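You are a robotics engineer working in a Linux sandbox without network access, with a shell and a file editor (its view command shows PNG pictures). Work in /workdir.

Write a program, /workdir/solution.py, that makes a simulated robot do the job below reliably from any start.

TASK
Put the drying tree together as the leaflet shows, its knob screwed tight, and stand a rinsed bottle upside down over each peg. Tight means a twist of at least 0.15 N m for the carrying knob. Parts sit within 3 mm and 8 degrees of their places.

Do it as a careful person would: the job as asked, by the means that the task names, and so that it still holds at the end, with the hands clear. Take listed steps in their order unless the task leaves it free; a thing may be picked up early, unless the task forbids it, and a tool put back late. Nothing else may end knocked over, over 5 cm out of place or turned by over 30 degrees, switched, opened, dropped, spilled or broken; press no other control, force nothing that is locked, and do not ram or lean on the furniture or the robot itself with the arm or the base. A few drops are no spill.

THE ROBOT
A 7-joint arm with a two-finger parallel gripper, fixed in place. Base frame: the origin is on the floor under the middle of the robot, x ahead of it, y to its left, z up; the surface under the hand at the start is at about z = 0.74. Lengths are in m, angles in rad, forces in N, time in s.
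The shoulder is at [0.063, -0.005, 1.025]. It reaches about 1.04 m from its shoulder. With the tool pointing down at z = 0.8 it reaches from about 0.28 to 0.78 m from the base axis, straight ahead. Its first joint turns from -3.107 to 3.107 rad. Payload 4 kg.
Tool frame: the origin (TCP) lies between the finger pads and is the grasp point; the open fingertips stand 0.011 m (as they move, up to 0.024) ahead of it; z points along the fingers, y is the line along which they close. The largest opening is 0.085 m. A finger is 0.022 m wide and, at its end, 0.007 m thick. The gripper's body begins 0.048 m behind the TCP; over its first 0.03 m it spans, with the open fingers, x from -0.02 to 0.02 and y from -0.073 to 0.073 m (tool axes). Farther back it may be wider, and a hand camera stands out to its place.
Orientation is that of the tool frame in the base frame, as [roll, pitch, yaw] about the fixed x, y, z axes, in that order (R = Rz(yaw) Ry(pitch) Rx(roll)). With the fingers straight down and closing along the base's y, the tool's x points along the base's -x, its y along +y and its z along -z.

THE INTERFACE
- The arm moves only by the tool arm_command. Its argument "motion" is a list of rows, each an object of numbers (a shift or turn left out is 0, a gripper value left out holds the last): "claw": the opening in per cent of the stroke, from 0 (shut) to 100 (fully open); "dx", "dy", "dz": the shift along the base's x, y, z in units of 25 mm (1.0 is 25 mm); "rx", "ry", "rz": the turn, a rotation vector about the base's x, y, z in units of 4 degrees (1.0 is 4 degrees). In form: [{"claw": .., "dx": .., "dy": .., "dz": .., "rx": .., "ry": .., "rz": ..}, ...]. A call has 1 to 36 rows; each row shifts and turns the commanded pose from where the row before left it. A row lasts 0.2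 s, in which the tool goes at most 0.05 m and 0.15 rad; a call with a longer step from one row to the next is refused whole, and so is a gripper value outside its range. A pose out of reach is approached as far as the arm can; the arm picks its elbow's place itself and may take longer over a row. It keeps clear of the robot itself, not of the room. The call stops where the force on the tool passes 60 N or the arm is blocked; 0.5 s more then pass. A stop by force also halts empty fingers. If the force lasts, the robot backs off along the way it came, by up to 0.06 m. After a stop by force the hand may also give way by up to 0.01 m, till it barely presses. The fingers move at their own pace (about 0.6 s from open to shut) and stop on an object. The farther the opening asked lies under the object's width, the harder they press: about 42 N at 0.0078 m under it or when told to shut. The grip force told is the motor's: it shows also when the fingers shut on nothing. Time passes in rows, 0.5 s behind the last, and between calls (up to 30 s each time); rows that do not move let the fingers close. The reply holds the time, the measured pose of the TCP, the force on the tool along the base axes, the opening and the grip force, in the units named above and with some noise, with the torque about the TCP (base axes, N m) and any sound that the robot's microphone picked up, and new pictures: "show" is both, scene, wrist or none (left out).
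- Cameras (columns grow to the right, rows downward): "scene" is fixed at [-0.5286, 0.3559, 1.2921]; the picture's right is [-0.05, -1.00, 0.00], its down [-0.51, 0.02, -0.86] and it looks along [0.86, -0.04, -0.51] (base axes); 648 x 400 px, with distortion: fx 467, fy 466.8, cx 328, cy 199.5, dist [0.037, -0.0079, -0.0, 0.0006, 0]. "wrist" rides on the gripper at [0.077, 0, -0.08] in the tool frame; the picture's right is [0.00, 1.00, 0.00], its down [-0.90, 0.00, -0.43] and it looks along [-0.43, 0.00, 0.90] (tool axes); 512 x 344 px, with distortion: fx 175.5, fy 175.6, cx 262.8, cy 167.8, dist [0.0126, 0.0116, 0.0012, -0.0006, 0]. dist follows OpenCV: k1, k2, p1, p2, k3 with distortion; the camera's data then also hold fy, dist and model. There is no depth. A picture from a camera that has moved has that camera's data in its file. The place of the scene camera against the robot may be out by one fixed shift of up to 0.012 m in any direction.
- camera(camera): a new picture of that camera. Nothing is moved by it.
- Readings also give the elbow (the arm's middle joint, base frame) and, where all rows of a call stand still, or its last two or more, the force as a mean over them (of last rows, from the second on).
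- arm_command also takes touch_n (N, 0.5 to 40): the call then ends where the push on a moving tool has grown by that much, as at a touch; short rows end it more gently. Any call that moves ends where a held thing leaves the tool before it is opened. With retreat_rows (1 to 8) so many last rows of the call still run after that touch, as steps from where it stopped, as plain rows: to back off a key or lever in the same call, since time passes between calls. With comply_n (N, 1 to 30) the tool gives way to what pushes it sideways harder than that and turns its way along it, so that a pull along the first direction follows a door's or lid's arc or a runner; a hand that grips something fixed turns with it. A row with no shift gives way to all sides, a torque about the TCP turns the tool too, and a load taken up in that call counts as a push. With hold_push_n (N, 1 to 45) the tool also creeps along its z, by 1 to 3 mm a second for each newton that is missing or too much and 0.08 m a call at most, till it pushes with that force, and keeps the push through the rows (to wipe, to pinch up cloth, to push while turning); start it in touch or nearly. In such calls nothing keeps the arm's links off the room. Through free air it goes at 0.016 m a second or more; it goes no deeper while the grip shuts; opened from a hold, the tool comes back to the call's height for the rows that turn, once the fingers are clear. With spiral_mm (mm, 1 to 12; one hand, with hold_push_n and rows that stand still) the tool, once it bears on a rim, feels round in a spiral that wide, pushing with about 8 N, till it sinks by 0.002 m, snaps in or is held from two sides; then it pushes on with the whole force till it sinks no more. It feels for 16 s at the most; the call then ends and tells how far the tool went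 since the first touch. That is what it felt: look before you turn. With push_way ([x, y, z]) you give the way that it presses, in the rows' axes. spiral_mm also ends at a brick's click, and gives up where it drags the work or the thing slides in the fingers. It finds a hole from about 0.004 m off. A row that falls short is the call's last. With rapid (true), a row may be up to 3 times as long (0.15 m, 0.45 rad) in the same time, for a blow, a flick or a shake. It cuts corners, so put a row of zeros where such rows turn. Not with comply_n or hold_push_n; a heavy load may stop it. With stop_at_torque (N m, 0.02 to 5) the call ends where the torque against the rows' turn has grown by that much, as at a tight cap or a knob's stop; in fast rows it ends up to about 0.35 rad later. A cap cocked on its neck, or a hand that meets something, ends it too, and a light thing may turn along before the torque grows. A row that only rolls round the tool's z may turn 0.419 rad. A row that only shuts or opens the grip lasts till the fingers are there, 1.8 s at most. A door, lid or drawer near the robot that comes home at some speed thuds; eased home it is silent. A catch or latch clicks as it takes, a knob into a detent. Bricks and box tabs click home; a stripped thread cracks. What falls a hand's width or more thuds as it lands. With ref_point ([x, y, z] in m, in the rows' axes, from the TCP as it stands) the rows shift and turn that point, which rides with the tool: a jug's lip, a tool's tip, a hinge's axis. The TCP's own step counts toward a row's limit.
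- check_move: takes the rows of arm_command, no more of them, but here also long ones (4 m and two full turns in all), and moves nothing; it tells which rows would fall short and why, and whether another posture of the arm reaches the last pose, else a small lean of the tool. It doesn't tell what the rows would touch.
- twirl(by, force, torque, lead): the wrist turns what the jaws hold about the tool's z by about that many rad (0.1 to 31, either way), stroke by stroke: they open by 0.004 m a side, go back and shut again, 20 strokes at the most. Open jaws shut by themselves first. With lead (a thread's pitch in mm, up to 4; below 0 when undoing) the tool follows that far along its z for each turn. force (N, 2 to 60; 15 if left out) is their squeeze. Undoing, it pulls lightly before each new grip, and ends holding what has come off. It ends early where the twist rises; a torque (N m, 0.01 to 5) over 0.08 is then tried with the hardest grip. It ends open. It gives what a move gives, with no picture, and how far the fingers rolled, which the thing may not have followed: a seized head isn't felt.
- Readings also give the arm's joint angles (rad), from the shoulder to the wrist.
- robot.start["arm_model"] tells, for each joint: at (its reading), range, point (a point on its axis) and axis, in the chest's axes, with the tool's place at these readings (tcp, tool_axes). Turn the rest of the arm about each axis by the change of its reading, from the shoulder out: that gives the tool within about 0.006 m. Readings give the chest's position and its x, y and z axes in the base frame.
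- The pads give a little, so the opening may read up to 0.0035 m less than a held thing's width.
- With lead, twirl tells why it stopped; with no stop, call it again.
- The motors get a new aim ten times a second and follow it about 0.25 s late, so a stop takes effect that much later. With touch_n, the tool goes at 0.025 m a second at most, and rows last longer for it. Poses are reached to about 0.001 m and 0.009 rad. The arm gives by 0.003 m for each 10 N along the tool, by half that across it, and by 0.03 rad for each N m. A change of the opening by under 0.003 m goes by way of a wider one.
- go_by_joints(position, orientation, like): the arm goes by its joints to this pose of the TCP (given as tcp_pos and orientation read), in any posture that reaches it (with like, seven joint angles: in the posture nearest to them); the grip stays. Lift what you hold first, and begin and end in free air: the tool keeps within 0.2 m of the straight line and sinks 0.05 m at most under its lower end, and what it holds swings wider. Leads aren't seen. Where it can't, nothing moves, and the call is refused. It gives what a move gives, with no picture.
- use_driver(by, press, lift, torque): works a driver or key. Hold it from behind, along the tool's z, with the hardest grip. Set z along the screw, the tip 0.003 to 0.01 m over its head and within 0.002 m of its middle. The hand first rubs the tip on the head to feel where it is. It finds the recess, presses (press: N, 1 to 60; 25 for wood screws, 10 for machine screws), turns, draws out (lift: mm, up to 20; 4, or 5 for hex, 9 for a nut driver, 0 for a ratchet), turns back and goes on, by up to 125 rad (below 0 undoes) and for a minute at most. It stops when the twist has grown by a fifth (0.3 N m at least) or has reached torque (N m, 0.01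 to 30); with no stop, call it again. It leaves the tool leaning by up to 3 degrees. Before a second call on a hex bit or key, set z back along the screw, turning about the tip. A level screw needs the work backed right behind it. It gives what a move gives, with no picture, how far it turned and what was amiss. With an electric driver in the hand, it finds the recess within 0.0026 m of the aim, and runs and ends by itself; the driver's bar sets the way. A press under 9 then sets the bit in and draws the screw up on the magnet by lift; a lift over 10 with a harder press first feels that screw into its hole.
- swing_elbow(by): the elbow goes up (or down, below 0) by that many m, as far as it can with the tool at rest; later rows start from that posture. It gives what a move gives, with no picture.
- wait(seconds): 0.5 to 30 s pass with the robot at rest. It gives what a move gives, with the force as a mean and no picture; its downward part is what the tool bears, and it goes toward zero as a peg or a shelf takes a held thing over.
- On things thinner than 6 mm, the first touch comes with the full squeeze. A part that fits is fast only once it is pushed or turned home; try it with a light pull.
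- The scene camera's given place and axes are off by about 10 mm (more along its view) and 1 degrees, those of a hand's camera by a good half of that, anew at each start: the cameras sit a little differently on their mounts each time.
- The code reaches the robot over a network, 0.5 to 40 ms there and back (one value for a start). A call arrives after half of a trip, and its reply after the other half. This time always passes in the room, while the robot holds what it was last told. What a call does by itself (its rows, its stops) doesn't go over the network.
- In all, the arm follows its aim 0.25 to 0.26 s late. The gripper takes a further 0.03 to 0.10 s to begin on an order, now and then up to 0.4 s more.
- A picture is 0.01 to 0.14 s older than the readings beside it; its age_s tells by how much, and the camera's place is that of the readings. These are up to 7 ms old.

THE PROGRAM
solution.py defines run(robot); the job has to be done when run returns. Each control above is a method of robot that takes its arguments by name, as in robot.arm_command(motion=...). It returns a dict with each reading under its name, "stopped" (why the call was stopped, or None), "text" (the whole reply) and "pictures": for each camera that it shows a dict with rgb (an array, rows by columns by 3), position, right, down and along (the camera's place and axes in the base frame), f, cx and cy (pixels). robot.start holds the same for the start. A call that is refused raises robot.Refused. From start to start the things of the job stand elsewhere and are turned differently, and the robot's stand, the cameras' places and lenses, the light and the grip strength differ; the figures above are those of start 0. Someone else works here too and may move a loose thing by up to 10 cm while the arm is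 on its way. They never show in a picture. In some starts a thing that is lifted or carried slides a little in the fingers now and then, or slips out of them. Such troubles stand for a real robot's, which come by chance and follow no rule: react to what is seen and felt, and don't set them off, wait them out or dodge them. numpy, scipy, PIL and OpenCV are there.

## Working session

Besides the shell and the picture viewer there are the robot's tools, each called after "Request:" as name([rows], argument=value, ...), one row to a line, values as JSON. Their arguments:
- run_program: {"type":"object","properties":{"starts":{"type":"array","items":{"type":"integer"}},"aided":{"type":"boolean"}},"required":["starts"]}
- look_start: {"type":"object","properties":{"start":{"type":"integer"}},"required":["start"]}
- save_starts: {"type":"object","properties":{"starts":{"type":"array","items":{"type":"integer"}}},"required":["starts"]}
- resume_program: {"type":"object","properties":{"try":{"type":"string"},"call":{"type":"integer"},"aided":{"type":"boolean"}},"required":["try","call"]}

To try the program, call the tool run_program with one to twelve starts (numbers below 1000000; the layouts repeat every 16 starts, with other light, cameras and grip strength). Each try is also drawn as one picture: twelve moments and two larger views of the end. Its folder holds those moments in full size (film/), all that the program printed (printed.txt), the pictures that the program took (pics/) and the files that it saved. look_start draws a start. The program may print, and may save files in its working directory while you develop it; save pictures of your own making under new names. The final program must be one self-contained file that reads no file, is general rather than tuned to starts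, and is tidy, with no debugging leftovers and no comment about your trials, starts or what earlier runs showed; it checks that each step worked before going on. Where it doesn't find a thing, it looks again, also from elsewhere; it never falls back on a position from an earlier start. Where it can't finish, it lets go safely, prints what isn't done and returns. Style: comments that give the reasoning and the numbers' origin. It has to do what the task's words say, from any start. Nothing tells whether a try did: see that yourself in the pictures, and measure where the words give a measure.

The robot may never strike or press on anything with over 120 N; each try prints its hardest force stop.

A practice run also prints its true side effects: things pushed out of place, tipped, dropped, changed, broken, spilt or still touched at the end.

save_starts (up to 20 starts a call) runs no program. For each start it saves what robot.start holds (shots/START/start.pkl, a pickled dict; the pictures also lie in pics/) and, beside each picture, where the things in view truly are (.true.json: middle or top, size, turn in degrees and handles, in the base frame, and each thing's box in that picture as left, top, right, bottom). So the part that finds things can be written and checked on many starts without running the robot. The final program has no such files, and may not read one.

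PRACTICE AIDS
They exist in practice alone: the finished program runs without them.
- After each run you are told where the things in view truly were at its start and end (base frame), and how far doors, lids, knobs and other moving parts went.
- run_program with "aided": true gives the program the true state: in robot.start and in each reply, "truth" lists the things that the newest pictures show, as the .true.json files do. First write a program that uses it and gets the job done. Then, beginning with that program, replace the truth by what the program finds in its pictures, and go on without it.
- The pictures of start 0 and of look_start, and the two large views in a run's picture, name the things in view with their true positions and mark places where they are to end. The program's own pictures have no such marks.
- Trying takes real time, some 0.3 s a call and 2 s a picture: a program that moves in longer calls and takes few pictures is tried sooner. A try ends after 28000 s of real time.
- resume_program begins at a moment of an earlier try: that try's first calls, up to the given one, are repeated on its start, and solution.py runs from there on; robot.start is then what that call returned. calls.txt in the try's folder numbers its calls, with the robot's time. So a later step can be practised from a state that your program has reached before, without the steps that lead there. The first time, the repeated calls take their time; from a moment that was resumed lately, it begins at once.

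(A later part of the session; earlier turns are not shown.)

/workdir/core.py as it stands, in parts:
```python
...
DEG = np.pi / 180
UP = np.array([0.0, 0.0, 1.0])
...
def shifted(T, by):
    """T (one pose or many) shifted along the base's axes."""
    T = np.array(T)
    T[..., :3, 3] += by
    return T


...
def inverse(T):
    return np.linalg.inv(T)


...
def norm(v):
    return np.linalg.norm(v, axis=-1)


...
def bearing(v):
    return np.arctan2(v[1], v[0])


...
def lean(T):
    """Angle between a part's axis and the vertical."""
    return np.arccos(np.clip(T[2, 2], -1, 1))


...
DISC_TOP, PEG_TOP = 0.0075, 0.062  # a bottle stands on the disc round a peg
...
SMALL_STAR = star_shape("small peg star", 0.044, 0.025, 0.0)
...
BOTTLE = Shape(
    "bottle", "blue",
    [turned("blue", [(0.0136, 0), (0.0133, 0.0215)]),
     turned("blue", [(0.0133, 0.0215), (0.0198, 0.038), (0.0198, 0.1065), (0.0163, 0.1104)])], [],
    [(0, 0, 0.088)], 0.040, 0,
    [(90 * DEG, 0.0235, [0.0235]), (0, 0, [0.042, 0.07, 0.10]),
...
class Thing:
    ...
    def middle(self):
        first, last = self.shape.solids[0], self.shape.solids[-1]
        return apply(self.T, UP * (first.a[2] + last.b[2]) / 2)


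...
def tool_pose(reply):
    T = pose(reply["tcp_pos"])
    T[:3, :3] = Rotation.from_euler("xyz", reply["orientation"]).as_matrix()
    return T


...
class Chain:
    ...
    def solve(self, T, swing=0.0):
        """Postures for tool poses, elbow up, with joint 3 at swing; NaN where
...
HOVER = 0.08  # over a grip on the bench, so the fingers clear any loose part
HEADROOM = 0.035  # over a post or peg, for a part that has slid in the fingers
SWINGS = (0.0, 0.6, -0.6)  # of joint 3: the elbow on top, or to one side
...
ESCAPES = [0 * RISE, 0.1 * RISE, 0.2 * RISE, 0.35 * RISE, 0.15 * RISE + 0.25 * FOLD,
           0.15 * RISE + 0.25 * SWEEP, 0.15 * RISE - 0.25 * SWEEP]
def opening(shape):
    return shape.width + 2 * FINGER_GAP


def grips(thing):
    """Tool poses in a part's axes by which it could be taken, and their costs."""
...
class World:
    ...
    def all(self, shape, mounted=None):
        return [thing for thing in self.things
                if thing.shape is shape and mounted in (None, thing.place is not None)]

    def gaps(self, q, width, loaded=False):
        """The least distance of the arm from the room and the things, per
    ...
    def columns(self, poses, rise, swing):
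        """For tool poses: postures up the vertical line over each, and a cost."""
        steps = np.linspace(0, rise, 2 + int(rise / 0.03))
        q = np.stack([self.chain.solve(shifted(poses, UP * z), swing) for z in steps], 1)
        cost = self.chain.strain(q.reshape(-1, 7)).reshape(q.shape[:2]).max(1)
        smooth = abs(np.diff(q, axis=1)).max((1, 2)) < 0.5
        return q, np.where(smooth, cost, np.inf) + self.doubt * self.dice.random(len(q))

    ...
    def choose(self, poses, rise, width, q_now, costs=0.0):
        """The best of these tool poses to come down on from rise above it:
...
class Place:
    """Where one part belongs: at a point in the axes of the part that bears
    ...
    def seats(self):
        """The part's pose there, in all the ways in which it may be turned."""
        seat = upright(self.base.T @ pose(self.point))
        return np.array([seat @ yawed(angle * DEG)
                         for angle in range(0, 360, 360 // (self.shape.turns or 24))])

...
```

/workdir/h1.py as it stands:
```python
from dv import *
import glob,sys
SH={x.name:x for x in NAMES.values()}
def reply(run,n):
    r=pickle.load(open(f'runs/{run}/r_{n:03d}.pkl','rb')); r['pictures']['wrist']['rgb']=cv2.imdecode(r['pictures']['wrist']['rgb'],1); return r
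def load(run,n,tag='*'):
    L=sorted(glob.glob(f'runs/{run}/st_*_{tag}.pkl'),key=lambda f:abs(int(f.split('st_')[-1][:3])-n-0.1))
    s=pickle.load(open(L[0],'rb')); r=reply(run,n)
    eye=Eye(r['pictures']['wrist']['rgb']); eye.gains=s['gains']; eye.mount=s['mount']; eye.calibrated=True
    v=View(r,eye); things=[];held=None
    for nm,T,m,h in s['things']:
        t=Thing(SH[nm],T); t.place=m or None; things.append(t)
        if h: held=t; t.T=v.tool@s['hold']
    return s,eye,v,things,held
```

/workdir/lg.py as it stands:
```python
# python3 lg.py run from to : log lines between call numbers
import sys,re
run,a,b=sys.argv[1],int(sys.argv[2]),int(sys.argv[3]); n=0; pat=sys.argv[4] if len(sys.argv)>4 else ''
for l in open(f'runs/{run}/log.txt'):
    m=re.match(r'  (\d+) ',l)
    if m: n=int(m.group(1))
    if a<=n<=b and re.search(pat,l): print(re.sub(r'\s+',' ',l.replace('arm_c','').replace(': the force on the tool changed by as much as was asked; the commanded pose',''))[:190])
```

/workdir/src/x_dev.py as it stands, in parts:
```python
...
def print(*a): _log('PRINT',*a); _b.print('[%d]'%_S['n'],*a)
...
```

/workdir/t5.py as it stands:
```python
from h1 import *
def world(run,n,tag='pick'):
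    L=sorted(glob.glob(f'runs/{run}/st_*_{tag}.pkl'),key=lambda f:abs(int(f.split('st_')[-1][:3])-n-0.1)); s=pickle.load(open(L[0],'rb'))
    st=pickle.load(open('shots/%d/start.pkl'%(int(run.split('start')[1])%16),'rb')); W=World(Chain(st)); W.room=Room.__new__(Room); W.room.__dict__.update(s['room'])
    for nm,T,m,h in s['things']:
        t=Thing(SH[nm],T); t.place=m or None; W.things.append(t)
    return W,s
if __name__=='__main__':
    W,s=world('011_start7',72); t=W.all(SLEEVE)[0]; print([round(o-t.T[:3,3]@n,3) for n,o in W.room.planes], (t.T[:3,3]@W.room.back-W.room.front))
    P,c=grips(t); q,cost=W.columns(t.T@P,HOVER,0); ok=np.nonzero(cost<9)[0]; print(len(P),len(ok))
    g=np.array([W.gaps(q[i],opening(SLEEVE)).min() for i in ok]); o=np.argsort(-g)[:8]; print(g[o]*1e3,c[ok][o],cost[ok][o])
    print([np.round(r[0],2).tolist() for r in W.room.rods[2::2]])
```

```bash
cd /workdir && sed -n 165,200p runs/012_start21/log.txt | cut -c1-200; echo; sed -n 490,525p runs/012_start6/log.txt | cut -c1-200; python3 lg.py 012_start31 239 239; grep " 239 " runs/012_start31/log.txt
```

```text
  120 251s go_by    d [ 31.1  -2.  -34.7] q [-0.08, 0.17, -0.03, 1.82, 0.0, 1.16, -0.29] z264.5 F [-0.6, -0.5, 0.6] w26.0 
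  121 252s arm_c  pic  d [-0.3 -0.1  0.3] z264.8 F [0.09, 0.08, -0.28] w26.0 
  HELD carryi [-0.8  0.8 -0.1] lean 0.2/0 55/1.00 cl 0.91/0.89 change [ 0.   0.  -0.1 -0.   0.1 -0. ] 
  TREE drip d [ 0.8 -0.6  0. ] lean 0.0/0 yaw -2.5 152/1.00 large  [ 0.6 -0.  -0.5] lean 0.3/0 yaw -0.1 134/0.99 small  [-0.3 -0.2 -0.6] lean 0.6/0 yaw 0.1 81/0.86
  122 254s arm_c   touch d [  0.6   0.5 -25. ] res [-0.  -0.2 -0.1 -0.2 -0.3  0. ] z239.8 F [0.1, 0.1, -0.9] w26.0 
  123 255s arm_c  pic  d [0.2 0.  0.4] z240.2 F [-0.28, -0.51, -0.29] w26.0 
  HELD carryi [-0.7 -0.  -0.6] lean 0.5/0 54/0.98 cl 0.86/0.89 change [ 0.2 -0.  -0.2 -0.   0.1  0. ] 
  TREE drip d [ 0.6 -0.6  0. ] lean 0.0/0 yaw -2.5 156/1.00 large  [ 0.5 -0.  -0.5] lean 0.3/0 yaw -0.1 135/0.96 small  [-0.6 -0.2 -0.6] lean 0.5/0 yaw -0.4 91/0.89
  124 257s arm_c   touch d [ -0.1   0.5 -15.5] res [ 0.3  0.3 -0.1 -0.1  0.3  0. ] z224.7 F [0.5, -0.5, -0.8] w26.0 
  125 258s arm_c   touch d [-1.   0.4 -2.4] res [-0.7  0.7  1.5 -0.1  0.1 -0.1] z222.3 F [-2.1, -1.0, 1.0] w26.0 stopped in row 4: the force on the tool changed by as much as was asked; the commanded 
  126 258s arm_c claw0   d [0. 0. 0.] z222.3 F [-2.33, -0.82, 0.58] w26.0 
  127 259s arm_c  pic  d [0. 0. 0.] z222.3 F [-2.55, -1.26, 0.62] w26.0 
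  HELD carryi [-3.3  0.8 -4.7] lean 5.4/0 53/0.92 cl 0.86/0.89 change [-0.   0.3  4.  -0.1  5.5  0. ] SLID
  TREE drip d [ 0.8 -0.5  0. ] lean 0.0/0 yaw -2.5 160/1.00 large  [ 0.7 -0.  -0.5] lean 0.2/0 yaw -0.1 139/0.97 small  [-0.1 -0.2 -0.6] lean 0.4/0 yaw -0.4 114/0.86
  128 261s arm_c    d [-0.1 -0.8  1.3] res [ 0.6  1.3 -0.2  0.3  0.   0.1] z223.6 F [-2.2, 2.7, 0.1] w26.0 
  129 262s wait    d [-0.1 -0.1  0.5] z224.1 F [-1.2, 2.55, -0.6] w26.0 
  130 263s arm_c    d [0.6 1.8 0. ] res [-0.3 -1.2  0.3 -0.6  0.3  0. ] z224.1 F [-2.6, -1.3, -0.4] w26.0 
  131 264s wait    d [0. 0. 0.] z224.1 F [-2.27, -1.13, 0.09] w26.0 
  132 265s arm_c    d [-0.8 -1.  -1.9] res [-0.4 -0.1 -0.1  0.2 -0.4 -0.2] z222.2 F [-0.7, -0.8, -1.0] w26.0 
  133 266s arm_c claw45   d [ 1.   0.1 -0.7] z221.5 F [-0.23, -0.37, -0.14] w38.3 
  134 267s arm_c    d [-0.5 -0.1 43.1] res [-0.5 -0.1  0.1  0.1 -0.1 -0. ] z264.6 F [-0.5, -0.2, 0.0] w38.3 
  135 268s arm_c  pic  d [-0.1  0.  -0.4] z264.2 F [0.15, 0.16, 0.04] w38.3 
  TREE drip d [ 0.8 -0.6  0. ] lean 0.0/0 yaw -2.5 150/1.00 large  [ 0.5 -0.1 -0.5] lean 0.1/0 yaw -0.2 134/0.98 small  [-0.3 -0.4 -0.5] lean 0.4/0 yaw 0.2 84/0.89
  TRACK carryi [-0.4 -0.1 -0.9] lean 0.3/0 65/0.88 off [-0.2  0.5  0.1]
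TIGHTEN
  136 269s arm_c claw45   d [0. 0. 0.] z264.2 F [-0.1, 0.03, -0.26] w38.3 
  137 270s arm_c    d [ 1.3 -0.1 -0.8] res [ 0.3  0.1  0.8  0.2  0.  -0.1] z263.4 F [-1.0, -0.7, -1.2] w38.3 
  138 270s arm_c  pic  d [-0.1  0.   0. ] z263.4 F [0.04, 0.16, -0.09] w38.3 
  TREE drip d [ 0.9 -0.7  0. ] lean 0.0/0 yaw -2.5 151/1.00 large  [ 0.6 -0.2 -0.5] lean 0.2/0 yaw -0.3 133/0.92 small  [-0.3 -0.5 -0.4] lean 0.5/0 yaw 0.2 86/0.84
  139 272s arm_c    d [ -0.3  -0.6 -16.6] res [-0.2  0.  -0.8 -0.  -0.1  0.2] z246.8 F [-1.2, -0.2, 0.2] w38.3 
  140 273s arm_c   touch d [ -0.1  -0.3 -24.3] res [-0.3 -0.3 -0.1 -0.  -0.1  0.2] z222.5 F [-0.3, -0.3, 0.3] w38.3 
  141 336s twirl    d [-1.   0.7 -2.6] z219.9 F [-0.1, -0.12, 0.31] w38.3  fingers rolled:15.184 strokes:6
  142 407s twirl    d [ 1.  -0.3 -2.2] z217.7 F [-0.06, -0.16, -0.13] w38.3  fingers rolled:15.708 strokes:6
  143 458s twirl    d [-0.3  0.  -0.2] z217.5 F [-0.01, 0.09, 0.01] w38.3 the twist at the wrist rose to the torque asked for fingers rolled:6.964 strokes:5
  144 458s arm_c claw45   d [0. 0. 0.] z217.5 F [0.16, -0.01, 0.35] w38.3 
  145 460s arm_c    d [-0.4  0.  46. ] res [-0.4  0.   0.1  0.  -0.1 -0. ] z263.5 F [0.5, -0.2, -0.1] w38.3 

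  345 858s go_by    d [-47.   13.1 124.9] q [0.33, 0.72, 0.01, 1.34, -0.69, 1.58, -1.84] z243.1 F [0.1, 0.0, 0.3] w37.9 
  346 861s go_by    d [ 15.1  -3.8 160.2] q [0.08, 0.49, -0.01, 1.64, -1.2, 1.61, -0.87] z403.3 F [-0.8, 0.0, -0.7] w37.9 
  347 863s go_by    d [-43.9  95.1 -89.9] q [0.32, 0.64, -0.03, 1.63, -1.19, 1.45, -0.87] z313.4 F [0.7, 0.0, -0.4] w37.9 
  348 865s arm_c  pic  d [-0.8  1.3 -0.3] z313.1 F [-0.12, 0.17, -0.16] w37.9 
  HELD bottle [ 0.1 -0.8  0. ] lean 0.6/177 97/0.92 cl 0.90/0.90 change [-1.3  0.8  0.5 -0.1 -0.5  0.2] 
  TREE drip d [-0.2  0.1 -0.1] lean 0.0/0 yaw -1.9 0/0.00 large  [-0.6 -0.4 -0.7] lean 0.6/0 yaw -0.4 0/0.00 small  [-0.1 -0.3 -0.6] lean 0.2/0 yaw 0.5 26/0.88
  349 867s arm_c   touch d [  0.6  -1.1 -25.9] res [-0.2 -0.9  0.   0.2  0.1  0. ] z287.2 F [-0.5, 0.4, 0.3] w37.9 
  350 867s arm_c  pic  d [0.  0.1 0.3] z287.5 F [-0.39, 0.09, -0.32] w37.9 
  HELD bottle [ 0.4 -0.8  0.2] lean 0.2/177 77/0.91 cl 0.90/0.90 change [ 0.2 -0.5 -0.1  0.   0.1 -0.1] 
  TREE drip d [-0.2  0.1 -0.1] lean 0.0/0 yaw -1.9 0/0.00 large  [-0.6 -0.4 -0.7] lean 0.6/0 yaw -0.4 0/0.00 small  [-0.1 -0.3 -0.6] lean 0.2/0 yaw 0.5 89/0.89
  351 869s arm_c   touch d [  0.6   1.1 -16.8] res [ 0.7  0.5 -0.6 -0.3 -0.  -0. ] z270.7 F [-0.1, -0.6, 0.5] w37.9 
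  352 870s arm_c   touch d [-0.8 -0.9 -6.8] res [-0.1 -0.4 -0.4  0.2 -0.2 -0.1] z263.9 F [-0.1, -0.6, -0.6] w37.9 
  353 871s arm_c   touch d [  0.5   0.6 -12.7] res [ 0.4  0.2 -0.1 -0.2  0.4  0.1] z251.2 F [0.4, -0.1, -0.1] w37.9 
  354 873s arm_c   touch d [ -0.8  -0.3 -24.7] res [-0.4 -0.1  0.7  0.1 -0.3 -0. ] z226.5 F [0.3, -0.3, -0.4] w37.9 
  355 875s arm_c   touch d [ 0.6  0.6 -2.2] res [ 0.2  0.5  2.5  0.  -0.2 -0. ] z224.3 F [1.1, -1.3, 4.2] w37.9 
  356 875s arm_c  pic  d [0.  0.1 0. ] z224.3 F [1.11, -0.73, 4.62] w37.9 
  HELD bottle [-0.6  0.8  0.1] lean 6.4/177 33/0.79 cl 0.96/0.90 change [-2.4  0.4  7.6 -0.1 -6.4  0.1] SLID
  TREE drip d [-0.2  0.1 -0.1] lean 0.0/0 yaw -1.9 30/1.00 large  [-0.6 -0.4 -0.7] lean 0.6/0 yaw -0.4 45/0.73 small  [-0.1 -1.3 -0.6] lean 0.2/0 yaw 0.5 93/0.51
  357 877s arm_c claw61   d [ 0.  -0.2  0. ] z224.3 F [0.13, -0.01, 0.32] w52.0 
  358 879s arm_c    d [ 0.2 -0.5 86.6] res [ 0.2 -0.5 -2.5 -0.1 -0.1  0. ] z310.9 F [-0.3, 0.9, -0.3] w52.6 
  359 880s arm_c  pic  d [ 0.   0.1 -0.4] z310.5 F [0.19, 0.17, 0.05] w52.6 
  TREE drip d [-0.2  0.1 -0.1] lean 0.0/0 yaw -1.9 0/0.00 large  [-0.6 -0.4 -0.7] lean 0.6/0 yaw -0.4 0/0.00 small  [-0.1 -1.3 -0.6] lean 0.2/0 yaw 0.5 4/1.00
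  TRACK bottle [ 1.2 -3.3 -0.6] lean 0.0/180 13/0.46 off [0. 0. 0.]
  360 883s go_by    d [-83.2 -22.1  -4.8] q [0.62, 0.51, -0.03, 1.39, -0.58, 1.52, -1.48] z305.7 F [0.2, 0.6, 0.1] w52.6 
  361 886s go_by    d [ 32.7 -20.5  75.3] q [0.95, 0.37, 0.03, 1.16, -0.01, 1.61, -2.07] z381.0 F [-0.6, -0.7, 0.6] w52.6 
  362 887s go_by    d [  42.7   57.6 -101.2] q [0.95, 0.57, 0.03, 1.15, -0.02, 1.42, -2.06] z279.8 F [0.5, 0.1, 0.1] w52.0 
  363 888s arm_c  pic  d [-0.1 -0.1  0.4] z280.2 F [-0.03, 0.23, -0.2] w52.0 
  364 889s go_by    d [-20.6 -25.6  53.4] q [0.96, 0.47, 0.03, 1.16, -0.01, 1.52, -2.06] z333.6 F [0.4, -0.4, 0.7] w52.4 
  365 896s go_by    d [ 0.3 -1.3 -1.3] q [0.92, 0.47, -0.04, 1.16, 0.02, 1.52, -0.17] z332.3 F [-0.8, 1.0, -0.6] w52.4 
  366 897s go_by    d [ 19.8  26.9 -52.8] q [0.94, 0.57, 0.0, 1.16, 0.0, 1.42, -0.16] z279.5 F [-0.1, 0.2, 0.5] w52.1 
  367 897s arm_c  pic  d [-0.1 -0.2  0.4] z279.9 F [0.16, -0.01, 0.05] w52.1 
  368 899s go_by    d [-19.6 -26.2  53.1] q [0.94, 0.47, -0.0, 1.16, 0.0, 1.51, -0.16] z333.0 F [0.4, -0.5, 0.7] w52.2 
  369 905s go_by    d [-0.2 -0.6 -0.8] q [0.92, 0.47, -0.03, 1.16, 0.01, 1.51, 1.75] z332.2 F [-0.5, -0.5, -0.7] w52.2 
  370 906s go_by    d [ 19.9  26.7 -53.2] q [0.92, 0.57, -0.04, 1.16, 0.02, 1.41, 1.75] z279.0 F [-0.1, 0.1, -0.6] w52.2 
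  371 907s arm_c  pic  d [-0.1 -0.2  0.5] z279.5 F [-0.44, 0.21, 0.0] w52.2 
  TREE drip d [ 0.5 -0.  -0.1] lean 0.0/0 yaw -1.9 88/1.00 large  [ 0.1 -0.3 -0.7] lean 0.6/0 yaw -0.3 36/1.00 small  [ 0.6 -1.4 -0.6] lean 0.2/0 yaw 0.7 3/1.00
 239 648s touch d [ 2.1 0.7 -80.9] res [ 1.4 1.6 -0.2 0.3 -0.2 -0.1] z38.6 F [-0.8, -0.8, 2.0] w52.4 stopped in row 5 now lies on the ro stopped in row 5:the force on the tool changed by as 
  239 648s arm_c   touch d [  2.1   0.7 -80.9] res [ 1.4  1.6 -0.2  0.3 -0.2 -0.1] z38.6 F [-0.8, -0.8, 2.0] w52.4 stopped in row 5: the force on the tool changed by as much as was asked; the commanded pose now lies on the ro stopped in row 5:the force on the tool changed by as much as was asked; the commanded pose now lies on the row's line, as far along as th
```

```bash
cd /workdir && cat > t10.py <<'EOF'
from t5 import *
W,s=world('012_start21',251)
t=W.all(BOTTLE,mounted=False)[0]; print(t.middle(), t.T[:3,2], lean(t.T)/DEG)
print([ (x.shape.name,x.middle().round(3).tolist()) for x in W.things])
P,c=grips(t)
for sw in SWINGS:
    q,cost=W.columns(t.T@P,HOVER,sw)
    for i in range(len(P)):
        g=W.gaps(q[i],opening(BOTTLE)).min() if np.isfinite(q[i]).all() else np.nan
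        if sw==0 or cost[i]<9: print(sw,i,'c%.2f'%c[i],'cost %.2f'%cost[i],'gap %.1f'%(g*1e3),q[i,0].round(2))
EOF
python3 t10.py | head -70
```

```text
[0.35 0.22 0.76] [ 0.99 -0.17  0.  ] 89.99987971139574
[('drip dish', [0.417, -0.016, 0.821]), ('large peg star', [0.417, -0.015, 0.792]), ('small peg star', [0.416, -0.015, 0.893]), ('bottle', [0.355, 0.223, 0.763]), ('bottle', [0.386, -0.19, 0.763]), ('bottle', [0.389, -0.25, 0.764]), ('bottle', [0.351, -0.071, 0.824]), ('bottle', [0.473, -0.08, 0.824]), ('bottle', [0.365, 0.283, 0.762]), ('bottle', [0.482, 0.039, 0.824]), ('bottle', [0.361, 0.048, 0.824]), ('carrying knob', [0.417, -0.016, 0.922]), ('spacer sleeve', [0.417, -0.016, 0.827])]
0.0 0 c1.50 cost 0.00 gap 13.6 [ 0.34  0.94  0.    1.49 -0.3   1.27 -0.34]
0.0 1 c0.00 cost 0.19 gap 13.6 [ 0.34  0.94  0.    1.49 -0.3   1.27  2.8 ]
0.0 2 c1.62 cost 0.00 gap 14.1 [ 0.38  0.86  0.    1.61 -0.28  1.11 -0.37]
0.0 3 c0.12 cost 0.14 gap 14.1 [ 0.38  0.86  0.    1.61 -0.28  1.11  2.77]
0.0 4 c1.75 cost 0.00 gap 14.2 [ 0.42  0.78  0.    1.74 -0.24  0.93 -0.42]
0.0 5 c0.25 cost 0.07 gap 14.2 [ 0.42  0.78  0.    1.74 -0.24  0.94  2.72]
0.0 6 c1.92 cost 0.00 gap 13.7 [ 0.49  0.69  0.    1.89 -0.17  0.71 -0.53]
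0.0 7 c0.42 cost 0.00 gap 13.7 [ 0.49  0.69  0.    1.89 -0.17  0.71  2.61]
0.0 8 c2.08 cost 0.14 gap 12.5 [ 0.58  0.63  0.    2.03 -0.    0.48 -0.76]
0.0 9 c0.58 cost 0.14 gap 12.5 [ 0.58  0.63  0.    2.03 -0.    0.48  2.39]
0.0 10 c1.88 cost 0.00 gap -6.6 [ 0.45  1.02  0.    1.33 -0.16  1.44 -0.63]
0.0 11 c0.38 cost 0.00 gap -6.6 [ 0.45  1.02  0.    1.33 -0.16  1.44  2.51]
0.0 12 c1.99 cost 0.00 gap -14.3 [ 0.49  0.95  0.    1.43 -0.11  1.3  -0.67]
0.0 13 c0.49 cost 0.00 gap -14.3 [ 0.49  0.95  0.    1.43 -0.11  1.3   2.47]
0.0 14 c2.12 cost 0.00 gap -15.0 [ 0.55  0.87  0.    1.55 -0.05  1.15 -0.74]
0.0 15 c0.62 cost 0.00 gap -15.0 [ 0.55  0.87  0.    1.55 -0.05  1.15  2.4 ]
0.0 16 c2.29 cost 0.00 gap -11.6 [ 0.63  0.79  0.    1.69  0.06  0.97 -0.87]
0.0 17 c0.79 cost 0.00 gap -11.6 [0.63 0.79 0.   1.69 0.06 0.97 2.27]
0.0 18 c2.46 cost 0.00 gap -11.9 [ 0.72  0.73  0.    1.83  0.23  0.8  -1.07]
0.0 19 c0.96 cost 0.00 gap -11.9 [0.72 0.73 0.   1.83 0.23 0.8  2.07]
0.0 20 c1.88 cost 0.00 gap 17.1 [ 0.23  0.92  0.    1.61 -0.47  1.17 -0.  ]
0.0 21 c0.38 cost inf gap 17.1 [ 0.23  0.92  0.    1.61 -0.47  1.17  3.14]
0.0 22 c1.99 cost 0.00 gap 17.1 [ 0.24  0.83  0.    1.74 -0.49  1.    0.01]
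0.0 23 c0.49 cost inf gap 17.1 [ 0.24  0.83  0.    1.74 -0.49  1.   -3.13]
0.0 24 c2.12 cost 0.00 gap 17.1 [ 0.27  0.75  0.    1.88 -0.53  0.81  0.03]
0.0 25 c0.62 cost inf gap 17.1 [ 0.27  0.75  0.    1.88 -0.53  0.81 -3.11]
0.0 26 c2.29 cost 0.05 gap 17.0 [ 0.33  0.66  0.    2.05 -0.62  0.55  0.08]
0.0 27 c0.79 cost inf gap 17.0 [ 0.33  0.66  0.    2.05 -0.62  0.55 -3.06]
0.0 28 c2.46 cost inf gap 17.3 [ 0.4   0.6   0.    2.21 -0.87  0.29  0.25]
0.0 29 c0.96 cost inf gap 17.3 [ 0.4   0.6   0.    2.21 -0.87  0.29 -2.89]
0.6 0 c1.50 cost 0.18 gap 13.6 [ 0.68  1.01  0.6   1.51 -0.69  1.46  0.  ]
0.6 2 c1.62 cost 0.18 gap 14.1 [ 0.73  0.93  0.6   1.62 -0.68  1.3  -0.01]
0.6 4 c1.75 cost 0.18 gap 14.2 [ 0.8   0.84  0.6   1.75 -0.67  1.11 -0.02]
0.6 6 c1.92 cost 0.18 gap 13.7 [ 0.9   0.75  0.6   1.91 -0.67  0.86 -0.06]
0.6 8 c2.08 cost 0.19 gap 12.5 [ 1.    0.69  0.6   2.05 -0.68  0.61 -0.1 ]
0.6 10 c1.88 cost 0.23 gap -6.6 [ 0.75  1.09  0.6   1.34 -0.56  1.57 -0.28]
0.6 11 c0.38 cost 0.49 gap -6.6 [ 0.75  1.09  0.6   1.34 -0.56  1.57  2.86]
0.6 12 c1.99 cost 0.18 gap -14.3 [ 0.82  1.01  0.6   1.45 -0.52  1.42 -0.31]
0.6 13 c0.49 cost 0.44 gap -14.3 [ 0.82  1.01  0.6   1.45 -0.52  1.42  2.83]
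0.6 14 c2.12 cost 0.18 gap -15.0 [ 0.89  0.94  0.6   1.57 -0.48  1.25 -0.35]
0.6 15 c0.62 cost 0.36 gap -15.0 [ 0.89  0.94  0.6   1.57 -0.48  1.25  2.79]
0.6 16 c2.29 cost 0.18 gap -11.6 [ 1.    0.86  0.6   1.71 -0.41  1.04 -0.43]
0.6 17 c0.79 cost 0.24 gap -11.6 [ 1.    0.86  0.6   1.71 -0.41  1.04  2.71]
0.6 18 c2.46 cost 0.18 gap -11.9 [ 1.11  0.8   0.6   1.84 -0.32  0.82 -0.55]
0.6 19 c0.96 cost 0.18 gap -11.9 [ 1.11  0.8   0.6   1.84 -0.32  0.82  2.59]
0.6 20 c1.88 cost 0.18 gap 17.1 [ 0.58  0.99  0.6   1.63 -0.85  1.42  0.33]
0.6 21 c0.38 cost 0.70 gap 17.1 [ 0.58  0.99  0.6   1.63 -0.85  1.42 -2.82]
0.6 22 c1.99 cost 0.18 gap 17.1 [ 0.62  0.9   0.6   1.76 -0.87  1.26  0.35]
0.6 23 c0.49 cost 0.71 gap 17.1 [ 0.62  0.9   0.6   1.76 -0.87  1.26 -2.79]
0.6 24 c2.12 cost 0.18 gap 17.1 [ 0.67  0.82  0.6   1.9  -0.92  1.07  0.39]
0.6 25 c0.62 cost 0.74 gap 17.1 [ 0.67  0.82  0.6   1.9  -0.92  1.07 -2.76]
0.6 26 c2.29 cost 0.18 gap 17.0 [ 0.75  0.72  0.6   2.07 -1.04  0.83  0.47]
0.6 27 c0.79 cost 0.78 gap 17.0 [ 0.75  0.72  0.6   2.07 -1.04  0.83 -2.68]
0.6 28 c2.46 cost 0.29 gap 17.3 [ 0.84  0.66  0.6   2.22 -1.28  0.61  0.64]
-0.6 0 c1.50 cost 0.18 gap 13.6 [ 0.02  1.05 -0.6   1.47  0.16  1.24 -0.75]
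-0.6 1 c0.00 cost 0.18 gap 13.6 [ 0.02  1.05 -0.6   1.47  0.16  1.24  2.39]
-0.6 2 c1.62 cost 0.18 gap 14.1 [ 0.03  0.97 -0.6   1.59  0.21  1.1  -0.81]
-0.6 3 c0.12 cost 0.18 gap 14.1 [ 0.03  0.97 -0.6   1.59  0.21  1.1   2.33]
-0.6 4 c1.75 cost 0.18 gap 14.2 [ 0.05  0.88 -0.6   1.72  0.28  0.94 -0.9 ]
-0.6 5 c0.25 cost 0.18 gap 14.2 [ 0.05  0.88 -0.6   1.72  0.28  0.94  2.24]
-0.6 6 c1.92 cost 0.18 gap 13.7 [ 0.1   0.79 -0.6   1.87  0.44  0.76 -1.1 ]
-0.6 7 c0.42 cost 0.18 gap 13.7 [ 0.1   0.79 -0.6   1.87  0.44  0.76  2.05]
-0.6 8 c2.08 cost 0.19 gap 12.5 [ 0.17  0.73 -0.6   2.02  0.71  0.61 -1.43]
-0.6 9 c0.58 cost 0.19 gap 12.5 [ 0.17  0.73 -0.6   2.02  0.71  0.61  1.71]
-0.6 10 c1.88 cost 0.18 gap -6.6 [ 0.15  1.12 -0.6   1.31  0.27  1.45 -1.  ]
-0.6 11 c0.38 cost 0.18 gap -6.6 [ 0.15  1.12 -0.6   1.31  0.27  1.45  2.14]
-0.6 12 c1.99 cost 0.18 gap -14.3 [ 0.18  1.05 -0.6   1.42  0.33  1.34 -1.06]
-0.6 13 c0.49 cost 0.18 gap -14.3 [ 0.18  1.05 -0.6   1.42  0.33  1.34  2.09]
```

```bash
cd /workdir && cat > t10.py <<'EOF'
from t5 import *
W,s=world('012_start21',251)
star=W.all(SMALL_STAR)[0]
places=[Place(BOTTLE,star,(x,y,DISC_TOP),PEG_TOP) for x,y,_ in star.shape.grips]
pl=max(places,key=lambda p:p.seats()[0][0,3]); print(pl.seats()[0][:3,3])
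t=W.all(BOTTLE,mounted=False)[0]
P,c=grips(t); seats=pl.seats(); rise=pl.depth+HEADROOM
print([(n.round(2).tolist(),round(o,3)) for n,o in W.room.planes]); print([np.round(r[0],2).tolist() for r in W.room.rods[2::2]])
for i in (1,5,9):
  for sw in SWINGS:
    q,cost=W.columns(seats@P[i],rise,sw)
    print(i,sw,' '.join('%d:%s/%s'%(bearing(-(seats[k]@P[i])[:3,2])/DEG,'%.1f'%cost[k] if cost[k]<99 else '-', '%.0f'%(W.gaps(q[k],opening(BOTTLE)).min()*1e3) if np.isfinite(q[k]).all() else '-') for k in range(len(seats))))
EOF
python3 t10.py | head -70
```

```text
[ 0.46 -0.02  0.87]
[([-0.0, -0.0, -1.0], -0.74), ([1.0, 0.0, 0.0], np.float64(0.735)), ([0.0, -1.0, 0.0], np.float64(0.54)), ([-0.0, 1.0, -0.0], np.float64(1.06))]
[[0.56, 0.95, 0.74], [0.56, 0.93, 0.74], [0.56, 0.91, 0.74], [0.56, 0.89, 0.74], [0.56, 0.87, 0.74], [0.56, 0.85, 0.74], [0.55, 0.83, 0.74], [0.55, 0.81, 0.74], [0.55, 0.79, 0.74], [0.55, 0.77, 0.74], [0.55, 0.75, 0.74], [0.55, 0.73, 0.74], [0.55, 0.71, 0.74], [0.55, 0.69, 0.74], [0.55, 0.67, 0.74], [0.55, 0.65, 0.74], [0.55, 0.63, 0.74], [0.55, 0.61, 0.74], [0.55, 0.59, 0.74], [0.55, 0.57, 0.74], [0.55, 0.55, 0.74], [0.55, 0.53, 0.74], [0.55, 0.51, 0.74], [0.55, 0.49, 0.74], [0.56, 0.47, 0.74], [0.56, -0.09, 0.74], [0.56, -0.11, 0.74], [0.56, -0.13, 0.74], [0.56, -0.15, 0.74], [0.56, -0.17, 0.74], [0.56, -0.19, 0.74], [0.56, -0.21, 0.74], [0.56, -0.23, 0.74], [0.56, -0.25, 0.74], [0.56, -0.27, 0.74], [0.56, -0.29, 0.74], [0.56, -0.31, 0.74], [0.56, -0.33, 0.74], [0.56, -0.35, 0.74], [0.56, -0.37, 0.74], [0.56, -0.39, 0.74], [0.56, -0.41, 0.74], [0.56, -0.43, 0.74], [0.56, -0.45, 0.74], [0.56, -0.47, 0.74], [0.56, -0.49, 0.74], [0.56, -0.51, 0.74], [0.56, -0.53, 0.74], [0.59, -0.55, 0.74]]
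1 0.0 -94:0.0/-6 -79:0.3/5 -64:-/24 -49:-/40 -34:-/-8 -19:-/-40 -4:-/-56 10:-/-52 25:-/-31 40:-/7 55:-/23 70:0.4/5 85:0.1/-6 100:0.0/-12 115:0.0/-12 130:0.2/-1 145:-/5 160:-/6 175:-/-13 -169:-/-40 -154:-/-21 -139:0.4/-1 -124:0.0/-12 -109:0.0/-12
1 0.6 -94:0.5/-6 -79:-/5 -64:-/24 -49:-/40 -34:-/-8 -19:-/-40 -4:-/-56 10:-/-52 25:-/-31 40:-/7 55:0.8/23 70:0.3/5 85:0.2/-6 100:0.2/-12 115:0.2/-12 130:0.4/-1 145:-/3 160:-/7 175:-/16 -169:-/-1 -154:-/-13 -139:0.6/-1 -124:0.2/-12 -109:0.2/-12
1 -0.6 -94:0.2/-6 -79:0.2/5 -64:0.6/24 -49:-/40 -34:-/-8 -19:-/-40 -4:-/-56 10:-/-52 25:-/-31 40:-/7 55:-/23 70:-/5 85:0.7/-6 100:0.3/-12 115:0.2/-12 130:0.4/-1 145:-/1 160:-/-38 175:-/-36 -169:-/-24 -154:-/-16 -139:0.5/-1 -124:0.2/-12 -109:0.2/-12
5 0.0 -94:0.2/-10 -79:-/-0 -64:-/20 -49:-/-6 -34:-/-39 -19:-/-76 -4:-/-93 10:-/-89 25:-/-65 40:-/-22 55:-/20 70:-/-0 85:0.3/-10 100:0.0/-12 115:0.0/-12 130:0.4/-14 145:-/-14 160:-/4 175:-/- -169:-/-3 -154:-/-14 -139:0.6/-14 -124:0.0/-12 -109:0.0/-12
5 0.6 -94:-/-10 -79:-/-0 -64:-/20 -49:-/-6 -34:-/-39 -19:-/-76 -4:-/-93 10:-/-89 25:-/-65 40:-/-22 55:-/20 70:0.4/-0 85:0.2/-10 100:0.2/-12 115:0.2/-12 130:0.6/-14 145:-/-14 160:-/3 175:-/- -169:-/-1 -154:-/-14 -139:-/-14 -124:0.3/-12 -109:0.6/-12
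5 -0.6 -94:0.2/-10 -79:0.3/-0 -64:-/20 -49:-/-6 -34:-/-39 -19:-/-76 -4:-/-93 10:-/-89 25:-/-65 40:-/-22 55:-/20 70:-/-0 85:-/-10 100:0.7/-12 115:0.3/-12 130:0.5/-14 145:-/-14 160:-/4 175:-/- -169:-/-3 -154:-/-14 -139:0.7/-14 -124:0.2/-12 -109:0.2/-12
9 0.0 -94:-/-13 -79:-/-7 -64:-/-18 -49:-/-62 -34:-/-52 -19:-/-91 -4:-/-109 10:-/-105 25:-/-80 40:-/-34 55:-/2 70:-/-7 85:-/-13 100:0.3/-14 115:0.0/-14 130:0.4/-24 145:-/-24 160:-/-12 175:-/- -169:-/- -154:-/-24 -139:-/-24 -124:0.1/-14 -109:0.2/-14
9 0.6 -94:-/-13 -79:-/-7 -64:-/-18 -49:-/-62 -34:-/-52 -19:-/-91 -4:-/-109 10:-/-105 25:-/-80 40:-/-34 55:-/2 70:0.7/-7 85:0.2/-13 100:0.2/-14 115:0.2/-14 130:0.6/-24 145:-/-24 160:-/-12 175:-/- -169:-/- -154:-/-24 -139:-/-24 -124:-/-14 -109:-/-14
9 -0.6 -94:0.2/-13 -79:0.5/-7 -64:-/-18 -49:-/-62 -34:-/-52 -19:-/-91 -4:-/-109 10:-/-105 25:-/-80 40:-/-34 55:-/2 70:-/-7 85:-/-13 100:-/-14 115:-/-14 130:-/-24 145:-/-24 160:-/-12 175:-/- -169:-/- -154:-/-24 -139:0.7/-24 -124:0.2/-14 -109:0.2/-14
```

```bash
cd /workdir && python3 lg.py 012_start9 240 300 'TAKE|PUT|PRINT|go_by|SET' | cut -c1-150;  python3 lg.py 012_start19 255 300 'TAKE|PUT|PRINT|go_by|SET' | cut -c1-150
```

```text
TAKE bottle [532.9 54.4 764.5] lean 90 real 958s 
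 245 660s go_by d [-34.6 11.3 100.4] q [-0.22, 0.41, -0.01, 1.97, -0.9, 1.59, -0.48] z316.4 F [-0.7, 0.0, -0.4] w51.8 
 246 664s go_by d [ 55.7 -71.6 -125.1] q [0.09, 0.73, 0.03, 1.45, -0.31, 1.65, -1.54] z191.3 F [0.3, -0.2, 0.2] w51.8 
 247 668s go_by d [158.5 -29.8 -70.8] q [0.35, 1.04, -0.0, 0.93, 0.3, 1.7, -2.64] z120.5 F [0.5, 1.0, 1.7] w51.8 
 SETTLE bottle [-0.4 1.1 -0.9] lean 90.0/90 121/1.00 
PUT at [44. 0. 7.5] slant 55 camz -0.82 
PRINT Trouble: no free way for the arm 
PUT at [44. 0. 7.5] slant 55 camz -0.82 
PRINT Trouble: no free way for the arm 
PUT at [44. 0. 7.5] slant 55 camz -0.82 
PRINT Trouble: no free way for the arm 
SET DOWN 
TAKE bottle [534. 55.3 763.2] lean 90 real 1012s 
 SETTLE bottle [-0.5 0.6 -0.8] lean 90.0/90 122/1.00 
PUT at [44. 0. 7.5] slant 55 camz -0.82 
PRINT Trouble: no free way for the arm 
PUT at [44. 0. 7.5] slant 55 camz -0.82 
PRINT Trouble: no free way for the arm 
PUT at [44. 0. 7.5] slant 55 camz -0.82 
PRINT Trouble: no free way for the arm 
SET DOWN 
TAKE bottle [485.8 91.3 764.1] lean 90 real 1056s 
 275 727s go_by d [-12.8 -2.4 65. ] q [0.35, 0.93, -0.01, 0.95, 0.32, 1.79, -2.64] z185.8 F [-1.0, 0.4, -1.1] w53.0 
 276 728s go_by d [-34. 40. -66.] q [0.43, 0.97, -0.02, 1.1, 0.27, 1.63, -2.75] z119.8 F [0.4, 0.0, 0.2] w53.0 
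 SETTLE bottle [-0.6 0.9 -0.9] lean 90.0/90 120/1.00 
PUT at [44. 0. 7.5] slant 55 camz -0.82 
 284 739s go_by d [-12.2 -5. 62.8] q [0.44, 0.87, 0.0, 1.1, 0.26, 1.72, -2.73] z180.4 F [0.0, 0.1, 0.6] w40.0 
 285 REFUSED go_by_joints go_by_joints was refused: it found no way there; nothing moved [0.44, 0.87, 0.0, 1.1, 0.26, 1.72, -2.73] -> [1.22, 0.63, 0.0
 286 745s go_by d [-47.2 98.1 90.5] q [0.84, 0.75, 0.02, 1.13, 0.49, 1.83, -0.91] z270.9 F [0.8, -0.4, 0.2] w40.0 
 287 751s go_by d [-75.5 86.9 100.8] q [1.2, 0.64, -0.03, 1.16, 0.76, 1.95, 0.88] z371.7 F [0.0, -0.5, 0.5] w40.0 
 288 752s go_by d [ 11.7 21.4 -52.2] q [1.21, 0.74, -0.01, 1.16, 0.75, 1.88, 0.89] z319.5 F [-0.2, 0.4, -0.1] w40.0 
TAKE bottle [535. 55.2 763.4] lean 90 real 1112s 
TAKE bottle [166.3 460.2 762.7] lean 90 real 1037s 
 259 757s go_by d [ -1.2 -15.7 57.5] q [1.65, 0.71, -0.04, 1.51, 0.64, 1.85, 0.51] z270.6 F [0.6, 0.7, 0.8] w52.2 
 260 764s go_by d [ -7.2 149.6 -85.4] q [1.13, 1.0, -0.09, 0.82, -0.17, 1.89, 2.73] z185.2 F [-0.8, -0.4, -0.9] w52.2 
 261 765s go_by d [ 3.3 13. -66.4] q [1.14, 1.1, -0.06, 0.82, -0.19, 1.79, 2.74] z118.8 F [0.3, 0.2, -0.3] w52.2 
 SETTLE bottle [ 0.8 1.3 -1.5] lean 90.0/90 129/0.98 
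PUT at [ 0. 44. 7.5] slant 55 camz -0.82 
PRINT Trouble: no free way for the arm 
PUT at [ 0. 44. 7.5] slant 55 camz -0.82 
PRINT Trouble: no free way for the arm 
PUT at [ 0. 44. 7.5] slant 55 camz -0.82 
PRINT Trouble: no free way for the arm 
SET DOWN 
TAKE bottle [168.2 461.8 762.2] lean 90 real 1111s 
 SETTLE bottle [ 0.8 0.5 -1.6] lean 90.0/90 129/0.97 
PUT at [ 0. 44. 7.5] slant 55 camz -0.82 
 283 817s go_by d [ -2.7 -13.4 66.8] q [1.12, 1.0, -0.09, 0.82, -0.17, 1.89, 2.72] z185.9 F [0.4, -0.5, -0.2] w40.2 
 284 REFUSED go_by_joints go_by_joints was refused: it found no way there; nothing moved [1.12, 1.0, -0.09, 0.82, -0.17, 1.89, 2.72] -> [0.45, 0.6, 0.
 285 823s go_by d [ 69.5 -67.6 90.9] q [0.78, 0.8, -0.06, 1.02, -0.45, 1.91, 0.91] z276.8 F [-0.5, 0.3, 0.6] w40.2 
 286 829s go_by d [ 52.4 -66.7 96.7] q [0.44, 0.6, -0.02, 1.23, -0.74, 1.92, -0.9] z373.5 F [-1.3, 0.0, 0.1] w40.2 
 287 830s go_by d [ 26.7 19.8 -55.8] q [0.45, 0.7, 0.0, 1.22, -0.75, 1.83, -0.89] z317.7 F [0.6, 0.7, -0.2] w40.2 
TAKE bottle [515.2 105.3 763.1] lean 90 real 1172s 
```

```bash
cd /workdir && cat > t11.py <<'EOF'
from t5 import *
import re
def case(run,npick,n,idx):
    W,s=world(run,npick)
    r=reply(run,n)  # picture on gripping
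    T=tool_pose(r)
    t=min(W.all(BOTTLE,mounted=False),key=lambda t:norm(t.middle()-T[:3,3]))
    W.held=t; W.hold=inverse(T)@t.T
    q0=W.chain.solve(shifted(T,UP*.08)[None])[0]
    star=W.all(SMALL_STAR)[0]
    pl=Place(BOTTLE,star,idx,PEG_TOP)
    return W,pl,q0
if __name__=='__main__':
  for run,npick,n,idx in (('012_start9',243,253,(.044,0,DISC_TOP)),('012_start19',257,267,(0,.044,DISC_TOP))):
    W,pl,q0=case(run,npick,n,idx)
    i,q=W.choose(pl.seats()@inverse(W.hold),pl.depth+HEADROOM,opening(BOTTLE),q0)
    print(q0,q,W.gaps(np.array([q0,q]),.04,True))
    for e in ESCAPES:
        print(e,(W.gaps(np.linspace(q0,q0+e,8),.04,True)*1e3).round(),(W.gaps(np.linspace(q,q+e,8),.04,True)*1e3).round())
    for e in ESCAPES: print((W.gaps(np.linspace(q0+e,q+e,25),.04,True)*1e3).round().astype(int))
EOF
python3 t11.py
```

```text
[ 0.36  1.04  0.    0.93  0.3   1.7  -2.64] [ 0.18  0.11  0.    2.17 -1.29  0.89 -1.09] [0.06 0.02]
[0 0 0 0 0 0 0] [59. 59. 59. 59. 59. 59. 59. 59.] [20. 20. 20. 20. 20. 20. 20. 20.]
[ 0.  -0.1  0.   0.   0.   0.1  0. ] [ 59.  68.  75.  83.  90.  97.  99. 101.] [20. 24. 25. 21. 17. 13. 10.  7.]
[ 0.  -0.2  0.   0.   0.   0.2  0. ] [ 59.  75.  90.  99. 103. 107. 112. 117.] [20. 25. 17. 10.  5.  0. -3. -4.]
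[ 0.   -0.35  0.    0.    0.    0.35  0.  ] [ 59.  86. 101. 108. 117. 128. 136. 136.] [20. 19.  7. -1. -4. -4. -1.  3.]
[ 0.   -0.4   0.    0.25  0.    0.15  0.  ] [ 59.  80. 102. 121. 133. 136. 136. 135.] [20. 17.  5. -3. -4. -2.  2.  7.]
[ 0.25 -0.15  0.    0.    0.    0.15  0.  ] [59. 65. 73. 71. 67. 64. 62. 61.] [20. 26. 20. 14.  9.  6.  4.  3.]
[-0.25 -0.15  0.    0.    0.    0.15  0.  ] [ 59.  77.  95. 112. 128. 118. 102.  86.] [20. 25. 22. 16. 11.  6.  1. -4.]
[ 59  51  43  40  42  47  56  46  30  15   3  -6 -10 -20 -17  -8 -13 -12  -6   0   5  12  16  19  20]
[101 108 103 101  93  78  61  44  31  20  15  14  10   1 -11 -11 -13  -7   5  18  29  39  27  16   7]
[117 130 137 128 115 102  89  78  72  64  54  45  37  31  32  31  36  45  44  31  20  11   3  -2  -4]
[136 135 135 134 134 133 133 132 126 117 102  87  72  58  45  32  21  12   4  -1  -3  -3  -2   0   3]
[135 135 134 134 127 120 115 109  99  93  83  68  54  41  29  18   9   3  -1  -3  -2  -1   2   4   7]
[ 61  60  44  29  19  10   3 -11 -11  -9   2  17  32  41  50  62  75  69  55  42  30  19  11   5   3]
[ 86  90  94  99 104 110 116 122 119 103  91  79  69  65  67  61  55  54  50  51  39  26  15   4  -4]
[ 1.16  1.1   0.    0.81 -0.23  1.8   2.76] [1.61 0.85 0.6  1.02 0.38 1.88 1.09] [0.04 0.02]
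[0 0 0 0 0 0 0] [38. 38. 38. 38. 38. 38. 38. 38.] [20. 20. 20. 20. 20. 20. 20. 20.]
[ 0.  -0.1  0.   0.   0.   0.1  0. ] [38. 41. 44. 48. 52. 56. 62. 68.] [20. 19. 20. 23. 27. 33. 39. 42.]
[ 0.  -0.2  0.   0.   0.   0.2  0. ] [38. 44. 52. 62. 72. 77. 82. 87.] [20. 20. 27. 39. 43. 43. 44. 43.]
[ 0.   -0.35  0.    0.    0.    0.35  0.  ] [ 38.  50.  68.  78.  87.  98. 104. 103.] [20. 25. 42. 43. 43. 42. 42. 33.]
[ 0.   -0.4   0.    0.25  0.    0.15  0.  ] [ 38.  46.  60.  75.  80.  92. 103. 103.] [20. 19. 33. 44. 43. 43. 34. 25.]
[ 0.25 -0.15  0.    0.    0.    0.15  0.  ] [38. 57. 78. 93. 88. 83. 78. 73.] [20. 21. 29. 25. 19. 12.  4. -3.]
[-0.25 -0.15  0.    0.    0.    0.15  0.  ] [38. 27. 19. 19. 13. 17. 18.  9.] [20. 23. 32. 45. 59. 71. 76. 81.]
[38 34 31 28 25 25 26 20 12  4  0  2  9  9  9  2 -2 -3 -5 -2  6 10 11 14 20]
[68 69 65 62 58 54 50 45 41 38 34 29 27 27 23 22 24 21 22 23 17 17 23 33 42]
[87 92 88 84 82 79 76 74 74 75 73 72 73 71 71 69 66 63 60 57 55 52 49 47 43]
[103 101  99  97  95  93  91  89  87  84  82  79  76  74  71  69  67  62  58  53  49  45  41  37  33]
[103 101  99  97  95  93  91  89  86  84  81  79  75  71  66  61  57  52  48  44  40  36  32  29  25]
[73 70 68 65 63 61 58 55 51 48 45 41 38 35 32 29 26 23 20 17 13  9  5  1 -3]
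[  9   6   3   2   2   4  -2  -8 -11 -14 -16 -12  -8  -6  -6  -1   7  16  27  38  51  64  78  83  81]
```

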